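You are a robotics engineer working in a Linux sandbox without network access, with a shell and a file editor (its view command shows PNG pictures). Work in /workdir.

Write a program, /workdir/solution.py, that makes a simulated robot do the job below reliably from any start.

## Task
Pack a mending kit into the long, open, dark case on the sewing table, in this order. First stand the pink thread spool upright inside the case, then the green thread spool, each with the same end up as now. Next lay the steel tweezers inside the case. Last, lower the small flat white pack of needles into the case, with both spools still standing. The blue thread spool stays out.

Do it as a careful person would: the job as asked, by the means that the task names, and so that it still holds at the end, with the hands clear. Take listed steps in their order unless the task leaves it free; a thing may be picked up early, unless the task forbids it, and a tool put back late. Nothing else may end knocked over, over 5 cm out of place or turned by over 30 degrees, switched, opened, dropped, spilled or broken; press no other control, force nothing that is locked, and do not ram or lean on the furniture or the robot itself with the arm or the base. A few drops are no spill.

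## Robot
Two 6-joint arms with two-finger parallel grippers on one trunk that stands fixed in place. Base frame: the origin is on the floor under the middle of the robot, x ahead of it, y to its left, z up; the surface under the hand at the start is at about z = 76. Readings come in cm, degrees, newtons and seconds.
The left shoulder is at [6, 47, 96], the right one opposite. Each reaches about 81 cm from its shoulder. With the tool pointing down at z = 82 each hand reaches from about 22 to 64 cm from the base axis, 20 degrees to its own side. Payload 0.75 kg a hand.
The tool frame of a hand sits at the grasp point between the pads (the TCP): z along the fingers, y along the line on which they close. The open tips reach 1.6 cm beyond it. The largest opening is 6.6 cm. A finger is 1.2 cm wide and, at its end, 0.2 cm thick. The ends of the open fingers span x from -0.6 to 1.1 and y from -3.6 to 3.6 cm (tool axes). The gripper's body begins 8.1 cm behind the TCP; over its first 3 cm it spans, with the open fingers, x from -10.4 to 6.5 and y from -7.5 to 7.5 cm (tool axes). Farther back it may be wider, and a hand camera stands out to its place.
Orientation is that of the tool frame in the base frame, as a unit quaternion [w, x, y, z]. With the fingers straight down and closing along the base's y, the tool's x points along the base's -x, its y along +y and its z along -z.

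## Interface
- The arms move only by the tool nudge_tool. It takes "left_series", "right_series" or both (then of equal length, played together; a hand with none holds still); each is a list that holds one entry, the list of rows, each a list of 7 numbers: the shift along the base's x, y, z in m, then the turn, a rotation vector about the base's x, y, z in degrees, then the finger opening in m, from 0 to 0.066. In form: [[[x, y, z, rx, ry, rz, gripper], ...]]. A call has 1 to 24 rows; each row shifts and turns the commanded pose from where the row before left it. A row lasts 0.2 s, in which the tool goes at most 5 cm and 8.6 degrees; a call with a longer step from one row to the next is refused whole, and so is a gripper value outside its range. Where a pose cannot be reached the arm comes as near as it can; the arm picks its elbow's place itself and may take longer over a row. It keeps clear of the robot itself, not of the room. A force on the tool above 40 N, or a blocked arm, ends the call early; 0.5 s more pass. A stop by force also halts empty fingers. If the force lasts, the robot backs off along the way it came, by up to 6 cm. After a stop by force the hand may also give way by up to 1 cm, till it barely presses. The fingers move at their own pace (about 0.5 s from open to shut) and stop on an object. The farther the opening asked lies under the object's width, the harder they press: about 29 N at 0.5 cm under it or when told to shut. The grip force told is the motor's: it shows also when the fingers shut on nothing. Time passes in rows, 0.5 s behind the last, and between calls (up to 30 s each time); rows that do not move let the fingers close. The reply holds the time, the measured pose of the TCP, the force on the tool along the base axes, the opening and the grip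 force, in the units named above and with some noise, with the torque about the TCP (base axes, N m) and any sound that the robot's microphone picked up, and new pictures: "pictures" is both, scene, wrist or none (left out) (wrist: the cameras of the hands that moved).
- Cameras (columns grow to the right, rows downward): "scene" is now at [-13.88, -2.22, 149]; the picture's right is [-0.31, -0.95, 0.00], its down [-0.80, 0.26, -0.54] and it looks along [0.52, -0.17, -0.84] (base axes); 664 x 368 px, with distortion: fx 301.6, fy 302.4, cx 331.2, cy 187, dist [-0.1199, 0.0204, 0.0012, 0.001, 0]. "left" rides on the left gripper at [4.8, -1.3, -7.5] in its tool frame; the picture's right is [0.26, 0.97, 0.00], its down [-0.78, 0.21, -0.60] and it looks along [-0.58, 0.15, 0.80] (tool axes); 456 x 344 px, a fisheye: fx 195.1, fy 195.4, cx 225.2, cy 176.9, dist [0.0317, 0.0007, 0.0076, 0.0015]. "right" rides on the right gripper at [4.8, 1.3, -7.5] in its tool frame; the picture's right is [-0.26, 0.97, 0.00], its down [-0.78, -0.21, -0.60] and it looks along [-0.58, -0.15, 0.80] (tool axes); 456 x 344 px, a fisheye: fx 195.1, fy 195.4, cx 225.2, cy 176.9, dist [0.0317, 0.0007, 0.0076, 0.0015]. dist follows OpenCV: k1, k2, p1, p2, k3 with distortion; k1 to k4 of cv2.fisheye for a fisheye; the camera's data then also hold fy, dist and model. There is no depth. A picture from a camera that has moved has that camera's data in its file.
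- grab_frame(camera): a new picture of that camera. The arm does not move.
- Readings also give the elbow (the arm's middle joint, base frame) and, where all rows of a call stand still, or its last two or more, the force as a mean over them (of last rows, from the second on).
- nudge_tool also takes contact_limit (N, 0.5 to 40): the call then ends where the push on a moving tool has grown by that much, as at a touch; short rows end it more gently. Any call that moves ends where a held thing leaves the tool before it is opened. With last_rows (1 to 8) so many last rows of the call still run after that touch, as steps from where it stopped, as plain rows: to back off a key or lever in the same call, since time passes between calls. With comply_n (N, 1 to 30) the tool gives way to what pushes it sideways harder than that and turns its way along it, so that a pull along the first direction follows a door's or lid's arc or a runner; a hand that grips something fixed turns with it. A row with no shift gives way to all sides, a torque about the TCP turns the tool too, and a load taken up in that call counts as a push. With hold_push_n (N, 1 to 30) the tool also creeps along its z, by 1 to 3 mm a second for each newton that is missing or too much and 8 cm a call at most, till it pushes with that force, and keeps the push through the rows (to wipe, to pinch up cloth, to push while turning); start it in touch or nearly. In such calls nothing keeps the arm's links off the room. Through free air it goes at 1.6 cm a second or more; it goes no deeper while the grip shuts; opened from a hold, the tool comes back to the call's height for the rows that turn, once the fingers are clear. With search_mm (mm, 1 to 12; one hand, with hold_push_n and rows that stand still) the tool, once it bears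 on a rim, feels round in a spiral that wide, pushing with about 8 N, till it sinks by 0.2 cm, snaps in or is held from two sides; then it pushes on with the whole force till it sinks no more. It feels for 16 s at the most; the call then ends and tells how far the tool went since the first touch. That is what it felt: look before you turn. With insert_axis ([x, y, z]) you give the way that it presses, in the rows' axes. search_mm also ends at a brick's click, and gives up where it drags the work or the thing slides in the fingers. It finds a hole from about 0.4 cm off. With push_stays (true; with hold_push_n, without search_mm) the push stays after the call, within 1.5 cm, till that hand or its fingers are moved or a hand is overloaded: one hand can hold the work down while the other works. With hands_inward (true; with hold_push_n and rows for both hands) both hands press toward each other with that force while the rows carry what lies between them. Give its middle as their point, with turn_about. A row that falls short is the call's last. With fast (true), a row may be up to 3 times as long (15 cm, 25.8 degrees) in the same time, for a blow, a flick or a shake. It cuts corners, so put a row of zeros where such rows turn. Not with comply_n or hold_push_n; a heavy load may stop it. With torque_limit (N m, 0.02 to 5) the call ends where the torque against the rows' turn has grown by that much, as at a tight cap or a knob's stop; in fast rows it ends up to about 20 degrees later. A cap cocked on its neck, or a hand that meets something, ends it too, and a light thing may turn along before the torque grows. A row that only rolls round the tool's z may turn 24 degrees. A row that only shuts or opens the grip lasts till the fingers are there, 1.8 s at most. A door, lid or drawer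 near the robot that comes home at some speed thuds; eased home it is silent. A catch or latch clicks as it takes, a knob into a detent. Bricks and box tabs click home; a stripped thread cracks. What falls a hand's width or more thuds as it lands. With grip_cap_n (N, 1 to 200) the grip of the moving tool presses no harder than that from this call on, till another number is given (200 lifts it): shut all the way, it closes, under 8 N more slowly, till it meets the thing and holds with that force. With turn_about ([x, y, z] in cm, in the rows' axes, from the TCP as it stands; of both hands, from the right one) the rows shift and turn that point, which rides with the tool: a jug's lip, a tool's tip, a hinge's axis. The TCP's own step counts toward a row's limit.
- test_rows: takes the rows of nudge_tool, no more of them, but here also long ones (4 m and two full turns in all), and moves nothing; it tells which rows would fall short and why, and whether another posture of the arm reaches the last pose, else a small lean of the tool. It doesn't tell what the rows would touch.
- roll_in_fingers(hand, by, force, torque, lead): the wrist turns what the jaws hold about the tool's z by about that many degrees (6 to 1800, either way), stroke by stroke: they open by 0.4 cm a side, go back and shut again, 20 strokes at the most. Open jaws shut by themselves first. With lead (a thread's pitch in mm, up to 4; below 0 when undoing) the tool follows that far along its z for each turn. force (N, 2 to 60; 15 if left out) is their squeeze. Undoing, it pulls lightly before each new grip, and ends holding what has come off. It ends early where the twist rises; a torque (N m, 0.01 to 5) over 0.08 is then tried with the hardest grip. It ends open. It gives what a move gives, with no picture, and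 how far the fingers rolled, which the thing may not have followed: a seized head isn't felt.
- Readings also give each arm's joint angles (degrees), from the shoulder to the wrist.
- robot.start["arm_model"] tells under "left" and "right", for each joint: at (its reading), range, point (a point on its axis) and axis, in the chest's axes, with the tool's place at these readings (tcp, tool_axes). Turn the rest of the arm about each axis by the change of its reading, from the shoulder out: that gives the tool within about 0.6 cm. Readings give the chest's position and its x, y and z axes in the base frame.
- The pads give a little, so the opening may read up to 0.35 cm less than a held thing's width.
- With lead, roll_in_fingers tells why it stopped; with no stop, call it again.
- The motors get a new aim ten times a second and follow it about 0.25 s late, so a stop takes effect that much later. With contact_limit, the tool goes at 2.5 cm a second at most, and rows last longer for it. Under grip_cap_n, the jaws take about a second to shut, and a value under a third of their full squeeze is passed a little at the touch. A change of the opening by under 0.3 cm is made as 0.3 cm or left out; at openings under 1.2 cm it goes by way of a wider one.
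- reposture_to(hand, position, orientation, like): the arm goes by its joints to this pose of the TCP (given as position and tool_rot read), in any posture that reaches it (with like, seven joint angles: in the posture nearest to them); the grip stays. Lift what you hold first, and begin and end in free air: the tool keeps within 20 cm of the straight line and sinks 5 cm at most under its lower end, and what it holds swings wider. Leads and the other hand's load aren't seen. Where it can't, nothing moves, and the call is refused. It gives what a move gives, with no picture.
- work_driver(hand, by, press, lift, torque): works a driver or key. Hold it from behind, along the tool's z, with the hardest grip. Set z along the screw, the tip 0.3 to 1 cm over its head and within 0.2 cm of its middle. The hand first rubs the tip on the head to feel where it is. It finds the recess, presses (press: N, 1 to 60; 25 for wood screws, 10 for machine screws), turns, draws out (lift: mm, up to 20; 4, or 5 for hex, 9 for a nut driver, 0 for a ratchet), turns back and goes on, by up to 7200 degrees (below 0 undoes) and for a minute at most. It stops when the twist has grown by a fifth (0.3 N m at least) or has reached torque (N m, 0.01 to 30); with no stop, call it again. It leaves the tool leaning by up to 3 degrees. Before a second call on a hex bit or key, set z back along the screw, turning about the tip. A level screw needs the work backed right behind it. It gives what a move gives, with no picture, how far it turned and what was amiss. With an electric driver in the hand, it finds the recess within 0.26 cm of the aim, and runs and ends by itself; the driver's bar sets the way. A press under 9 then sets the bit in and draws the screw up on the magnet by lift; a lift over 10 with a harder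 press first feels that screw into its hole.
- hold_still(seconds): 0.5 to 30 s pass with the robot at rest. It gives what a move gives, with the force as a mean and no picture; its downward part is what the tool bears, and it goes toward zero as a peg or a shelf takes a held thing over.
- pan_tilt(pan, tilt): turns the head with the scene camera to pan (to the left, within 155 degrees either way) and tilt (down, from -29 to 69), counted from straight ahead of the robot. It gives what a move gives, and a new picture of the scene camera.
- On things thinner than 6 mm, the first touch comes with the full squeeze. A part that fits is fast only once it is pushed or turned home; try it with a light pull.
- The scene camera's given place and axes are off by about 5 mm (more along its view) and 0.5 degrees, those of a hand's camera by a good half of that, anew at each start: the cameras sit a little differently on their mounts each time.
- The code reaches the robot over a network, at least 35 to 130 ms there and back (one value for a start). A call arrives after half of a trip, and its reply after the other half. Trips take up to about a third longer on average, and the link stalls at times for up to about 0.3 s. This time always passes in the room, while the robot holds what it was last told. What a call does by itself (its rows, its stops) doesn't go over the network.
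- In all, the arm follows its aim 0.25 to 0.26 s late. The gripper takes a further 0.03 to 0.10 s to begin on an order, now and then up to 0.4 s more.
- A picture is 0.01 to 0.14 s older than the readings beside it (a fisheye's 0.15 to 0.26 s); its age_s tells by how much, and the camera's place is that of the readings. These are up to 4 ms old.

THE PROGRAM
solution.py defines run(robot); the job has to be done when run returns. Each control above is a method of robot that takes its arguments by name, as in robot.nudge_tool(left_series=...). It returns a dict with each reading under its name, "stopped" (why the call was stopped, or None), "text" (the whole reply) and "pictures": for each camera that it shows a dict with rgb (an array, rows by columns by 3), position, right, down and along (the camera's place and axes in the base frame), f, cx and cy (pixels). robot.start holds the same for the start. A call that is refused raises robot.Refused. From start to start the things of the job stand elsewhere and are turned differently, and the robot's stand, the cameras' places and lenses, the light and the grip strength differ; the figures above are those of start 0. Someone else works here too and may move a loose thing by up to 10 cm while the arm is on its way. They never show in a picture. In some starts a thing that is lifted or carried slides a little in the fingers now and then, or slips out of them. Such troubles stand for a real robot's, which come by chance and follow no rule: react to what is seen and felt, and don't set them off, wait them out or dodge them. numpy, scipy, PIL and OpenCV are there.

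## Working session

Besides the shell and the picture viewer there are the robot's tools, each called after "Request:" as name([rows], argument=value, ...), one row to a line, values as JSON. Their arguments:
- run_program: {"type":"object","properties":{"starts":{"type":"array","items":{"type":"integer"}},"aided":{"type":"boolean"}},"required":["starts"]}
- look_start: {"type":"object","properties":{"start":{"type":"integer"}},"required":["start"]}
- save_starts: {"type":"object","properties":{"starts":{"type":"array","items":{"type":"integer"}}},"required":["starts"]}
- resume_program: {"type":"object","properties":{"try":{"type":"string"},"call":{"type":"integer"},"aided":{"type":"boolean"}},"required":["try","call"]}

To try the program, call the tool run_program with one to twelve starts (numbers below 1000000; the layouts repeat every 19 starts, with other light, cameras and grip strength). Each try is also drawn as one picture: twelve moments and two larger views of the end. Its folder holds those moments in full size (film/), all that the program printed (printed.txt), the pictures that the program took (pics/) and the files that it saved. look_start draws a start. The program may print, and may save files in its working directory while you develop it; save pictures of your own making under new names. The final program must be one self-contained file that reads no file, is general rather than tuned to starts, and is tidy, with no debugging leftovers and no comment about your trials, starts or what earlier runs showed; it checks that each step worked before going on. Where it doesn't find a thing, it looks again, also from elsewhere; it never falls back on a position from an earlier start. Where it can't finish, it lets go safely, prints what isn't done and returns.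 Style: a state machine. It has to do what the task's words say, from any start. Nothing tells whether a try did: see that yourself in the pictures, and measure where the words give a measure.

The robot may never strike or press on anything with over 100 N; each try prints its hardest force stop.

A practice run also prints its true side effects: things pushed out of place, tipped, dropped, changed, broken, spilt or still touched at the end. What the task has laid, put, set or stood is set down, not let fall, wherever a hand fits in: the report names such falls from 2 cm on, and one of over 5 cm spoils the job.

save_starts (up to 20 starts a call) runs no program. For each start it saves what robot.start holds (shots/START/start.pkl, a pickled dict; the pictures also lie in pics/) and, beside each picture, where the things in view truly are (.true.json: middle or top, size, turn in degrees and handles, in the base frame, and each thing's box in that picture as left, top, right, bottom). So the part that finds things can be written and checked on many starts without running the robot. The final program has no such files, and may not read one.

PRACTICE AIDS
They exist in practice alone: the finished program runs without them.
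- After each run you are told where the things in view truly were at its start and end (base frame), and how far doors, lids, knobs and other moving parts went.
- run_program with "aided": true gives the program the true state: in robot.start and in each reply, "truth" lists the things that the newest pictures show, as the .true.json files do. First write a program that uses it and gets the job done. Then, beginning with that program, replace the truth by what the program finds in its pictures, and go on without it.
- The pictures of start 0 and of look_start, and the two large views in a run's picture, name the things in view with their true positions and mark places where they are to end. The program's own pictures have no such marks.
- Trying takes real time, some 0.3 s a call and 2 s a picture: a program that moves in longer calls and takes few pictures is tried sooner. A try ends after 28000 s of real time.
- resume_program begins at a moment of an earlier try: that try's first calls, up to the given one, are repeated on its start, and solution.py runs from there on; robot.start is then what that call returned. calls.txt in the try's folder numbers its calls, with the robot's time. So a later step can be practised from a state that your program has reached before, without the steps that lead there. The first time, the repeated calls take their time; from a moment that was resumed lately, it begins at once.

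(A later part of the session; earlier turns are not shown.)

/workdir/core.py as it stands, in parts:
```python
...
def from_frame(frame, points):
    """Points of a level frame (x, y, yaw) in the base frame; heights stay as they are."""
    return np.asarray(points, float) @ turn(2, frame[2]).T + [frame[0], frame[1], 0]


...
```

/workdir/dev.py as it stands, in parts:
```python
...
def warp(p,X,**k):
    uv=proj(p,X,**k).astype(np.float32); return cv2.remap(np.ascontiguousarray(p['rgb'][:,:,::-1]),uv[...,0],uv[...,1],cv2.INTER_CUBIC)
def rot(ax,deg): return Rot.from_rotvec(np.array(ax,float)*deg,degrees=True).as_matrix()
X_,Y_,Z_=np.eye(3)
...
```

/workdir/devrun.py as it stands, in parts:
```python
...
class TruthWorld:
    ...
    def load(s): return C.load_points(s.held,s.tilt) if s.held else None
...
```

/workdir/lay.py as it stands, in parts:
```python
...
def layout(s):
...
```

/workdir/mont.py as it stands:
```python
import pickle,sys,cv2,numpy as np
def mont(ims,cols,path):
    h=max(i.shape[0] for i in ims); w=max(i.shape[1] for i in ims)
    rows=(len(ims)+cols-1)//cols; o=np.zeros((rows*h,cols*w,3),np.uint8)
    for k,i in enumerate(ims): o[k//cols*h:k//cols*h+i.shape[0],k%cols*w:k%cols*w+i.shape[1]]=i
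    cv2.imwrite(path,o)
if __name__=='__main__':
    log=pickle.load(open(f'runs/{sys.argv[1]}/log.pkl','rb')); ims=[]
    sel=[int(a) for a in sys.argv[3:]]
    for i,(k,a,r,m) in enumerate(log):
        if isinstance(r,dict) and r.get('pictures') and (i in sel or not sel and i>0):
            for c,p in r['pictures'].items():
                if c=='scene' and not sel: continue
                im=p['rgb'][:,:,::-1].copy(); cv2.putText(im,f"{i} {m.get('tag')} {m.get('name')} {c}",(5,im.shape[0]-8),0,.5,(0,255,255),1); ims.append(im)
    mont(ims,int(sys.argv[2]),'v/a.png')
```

View /workdir/v/a.png

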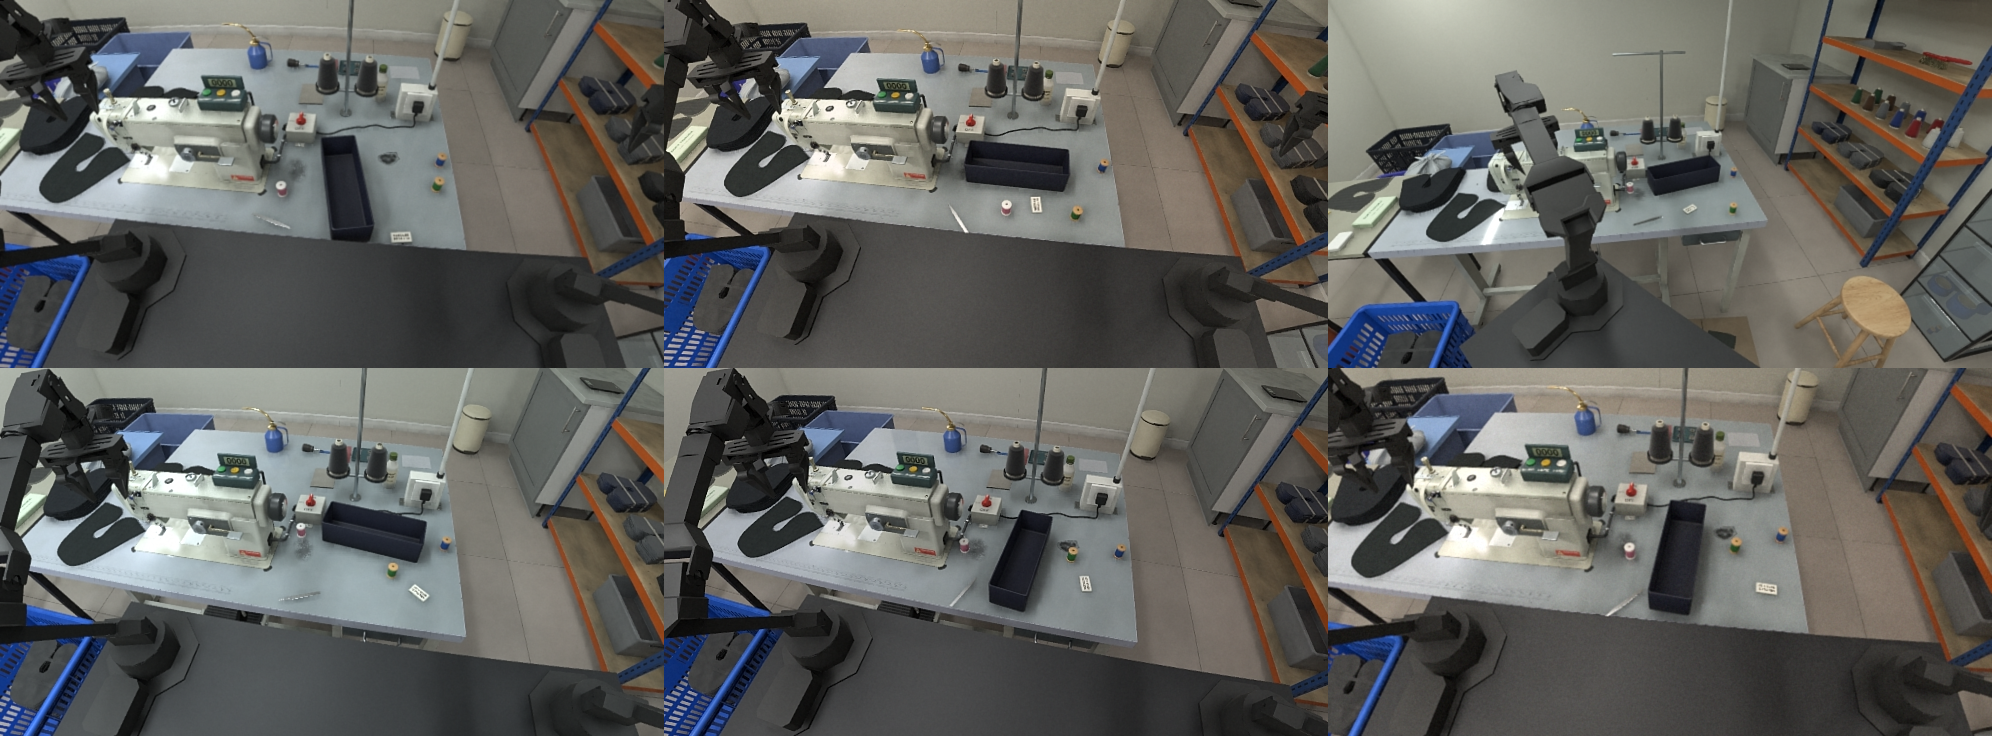

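```bash
cd /workdir && cat > c1.py <<'E'
import pickle,cv2,numpy as np
from dev import *
from mont import mont
ims=[]
for r in ('009_start0','010_start17','010_start9','010_start12','010_start3'):
    log=pickle.load(open(f'runs/{r}/log.pkl','rb'))
    n=0
    for k,a,rep,m in log:
        if isinstance(rep,dict) and rep.get('pictures') and (k=='pan_tilt' and n==0 or m.get('name')=='tweezers' and m['tag'] in('approach','descend','inspect')):
            t=[t for t in rep['truth'] if t['name']=='tweezers']
            if not t: continue
            t=t[0]; c='scene' if k=='pan_tilt' else [c for c in rep['pictures'] if c!='scene'][0]
            if n>=4: break
            n+=1
            u,v=np.meshgrid(np.arange(-9,9,.04),np.arange(3,-3,-.04)); X=np.stack([u,v,0*u],-1)@rot(Z_,t['yaw']).T+t['centre']
            ims.append(warp(rep['pictures'][c],X))
    while len(ims)%4: ims.append(np.zeros_like(ims[0]))
print(t)
mont(ims,4,'v/a.png')
E
python c1.py
```

```text
{'name': 'tweezers', 'centre': [45.4, 0.5, 76.8], 'size': [12.0, 0.9, 0.8], 'yaw': 163.0, 'tilt': 0, 'foot_top_z': [76.4, 77.1]}
```

View /workdir/v/a.png

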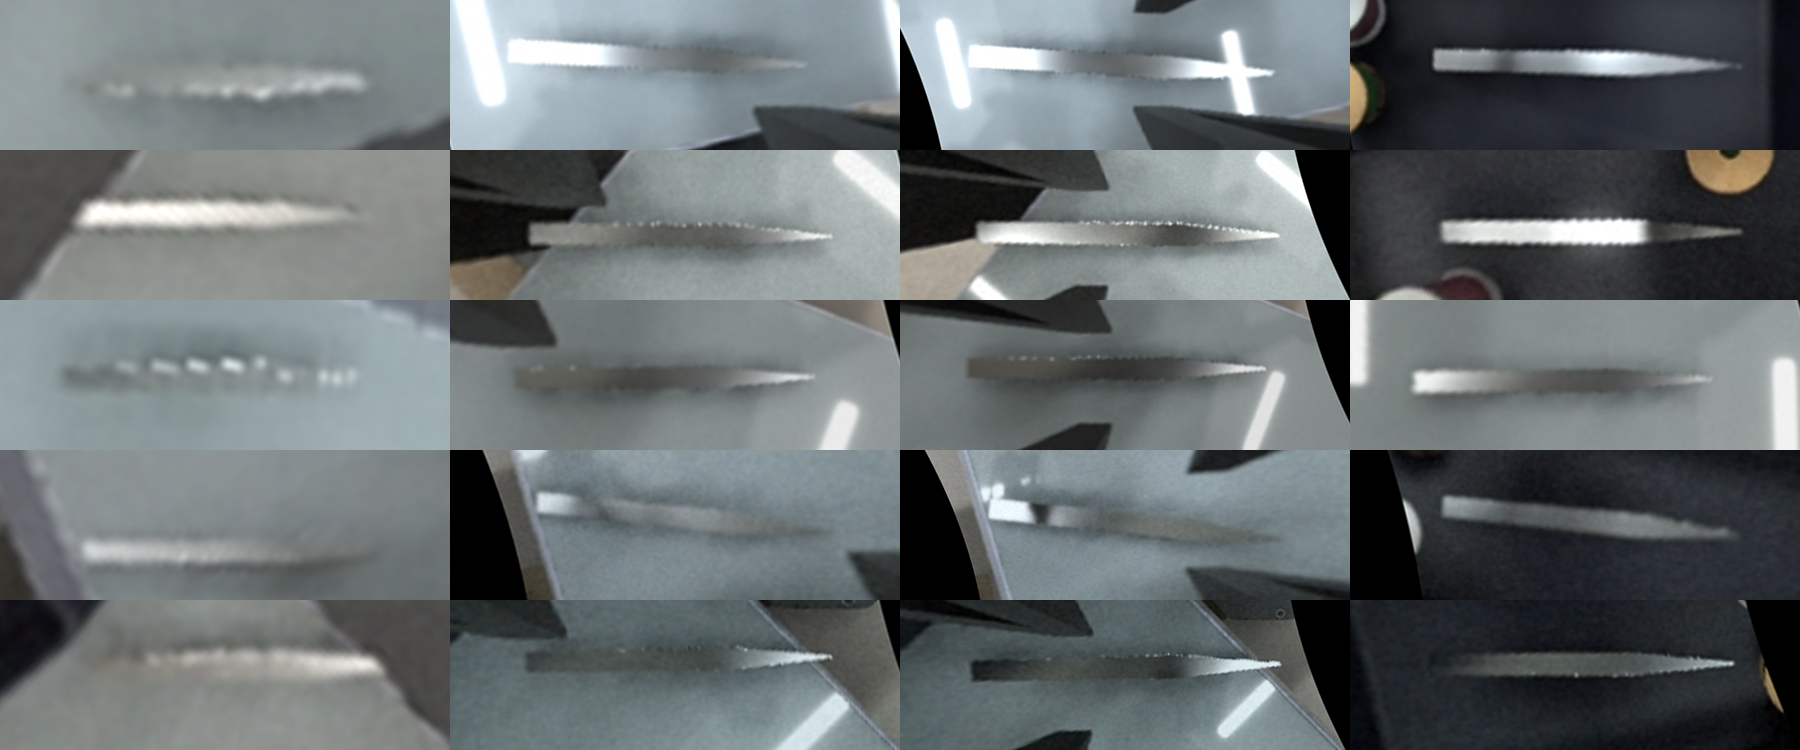

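```bash
cd /workdir && python - <<'E'
import cv2,numpy as np
im=cv2.imread('v/a.png').astype(np.float32)
f=np.log(cv2.GaussianBlur(im,(0,0),2)+12)
w=f[...,2]-0.5*f[...,0]-0.5*f[...,1]
o=np.zeros_like(w)
for i in range(5):
    for j in range(4):
        s=np.s_[i*150:i*150+150,j*450:j*450+450]; o[s]=w[s]-np.median(w[s])
cv2.imwrite('v/b.png',np.clip(100+o*900,0,255))
E
```

```text
[ WARN:0@0.111] global loadsave.cpp:1063 imwrite_ Unsupported depth image for selected encoder is fallbacked to CV_8U.
```

View /workdir/v/b.png

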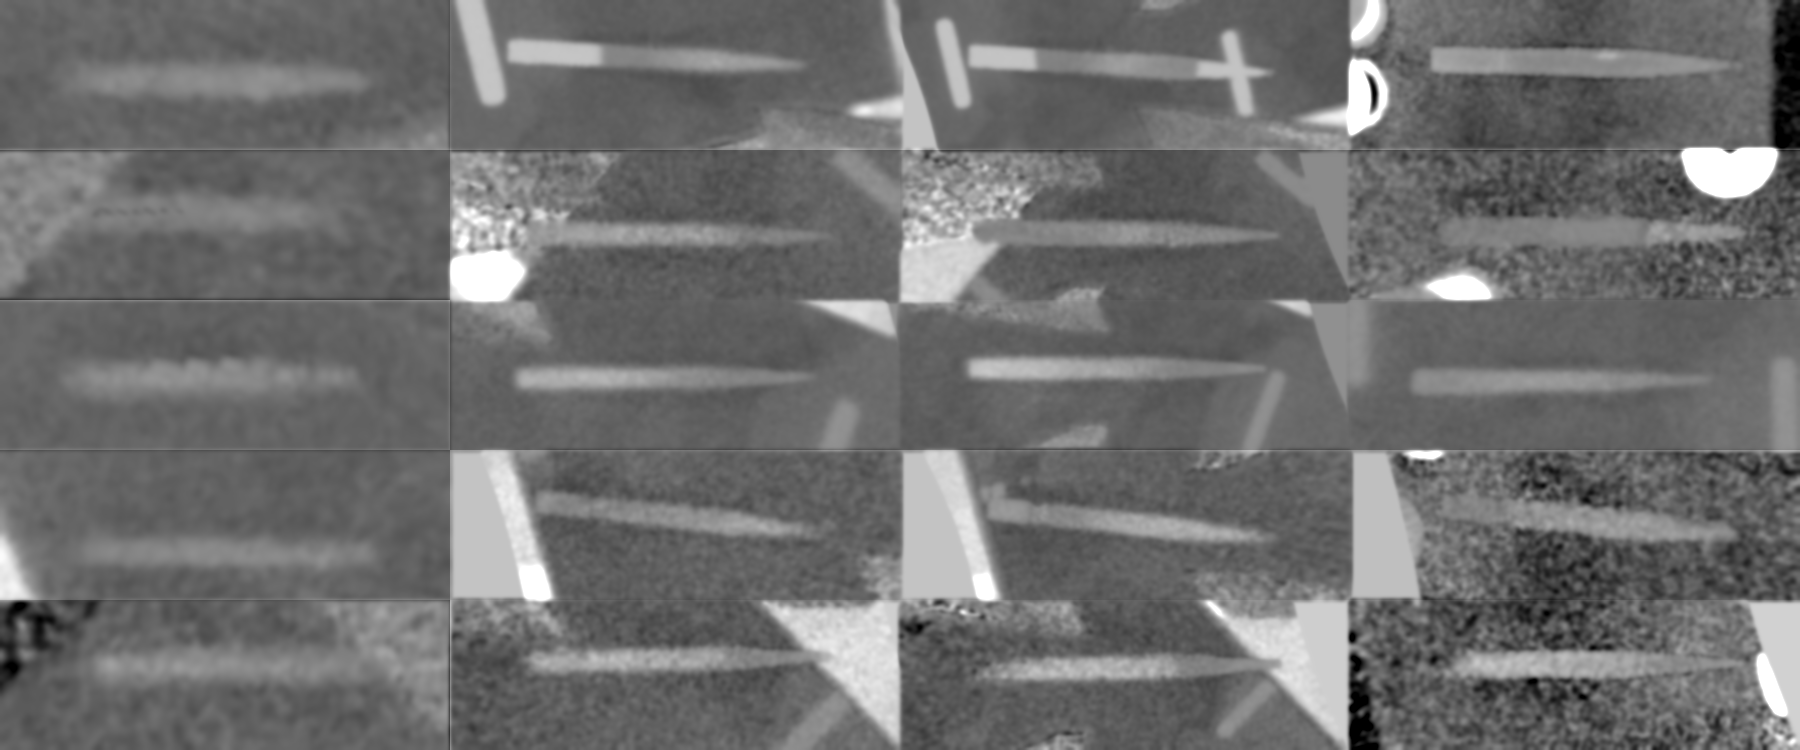

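```bash
cd /workdir && cat > c2.py <<'E'
import pickle,cv2,numpy as np,lay,core as C
from dev import *
from mont import mont
ims=[]
u,v=np.meshgrid(np.arange(-9,9,.06),np.arange(7.5,-7.5,-.06))
for r,s in (('009_start0',0),('010_start2',2),('010_start12',12),('010_start3',3)):
    log=pickle.load(open(f'runs/{r}/log.pkl','rb')); M=lay.layout(s)['machine']
    p=[l[2]['pictures']['scene'] for l in log if l[0]=='pan_tilt'][0]
    for X in (np.stack([16.5+v,-5.3-u,82.6+0*u],-1),np.stack([2.6+v,11.4-u,102.9+0*u],-1),np.stack([-5.4+0*u,9.5-u,78+v],-1),np.stack([v,-u,93.5+0*u],-1),np.stack([-9+v,4-u,76.5+0*u],-1)):
        im=warp(p,C.from_frame(M,X)); im[125,::4]=(0,255,255); im[::4,150]=(0,255,255); ims.append(im)
mont(ims,5,'v/a.png')
E
python c2.py
```

```text
(no output)
```

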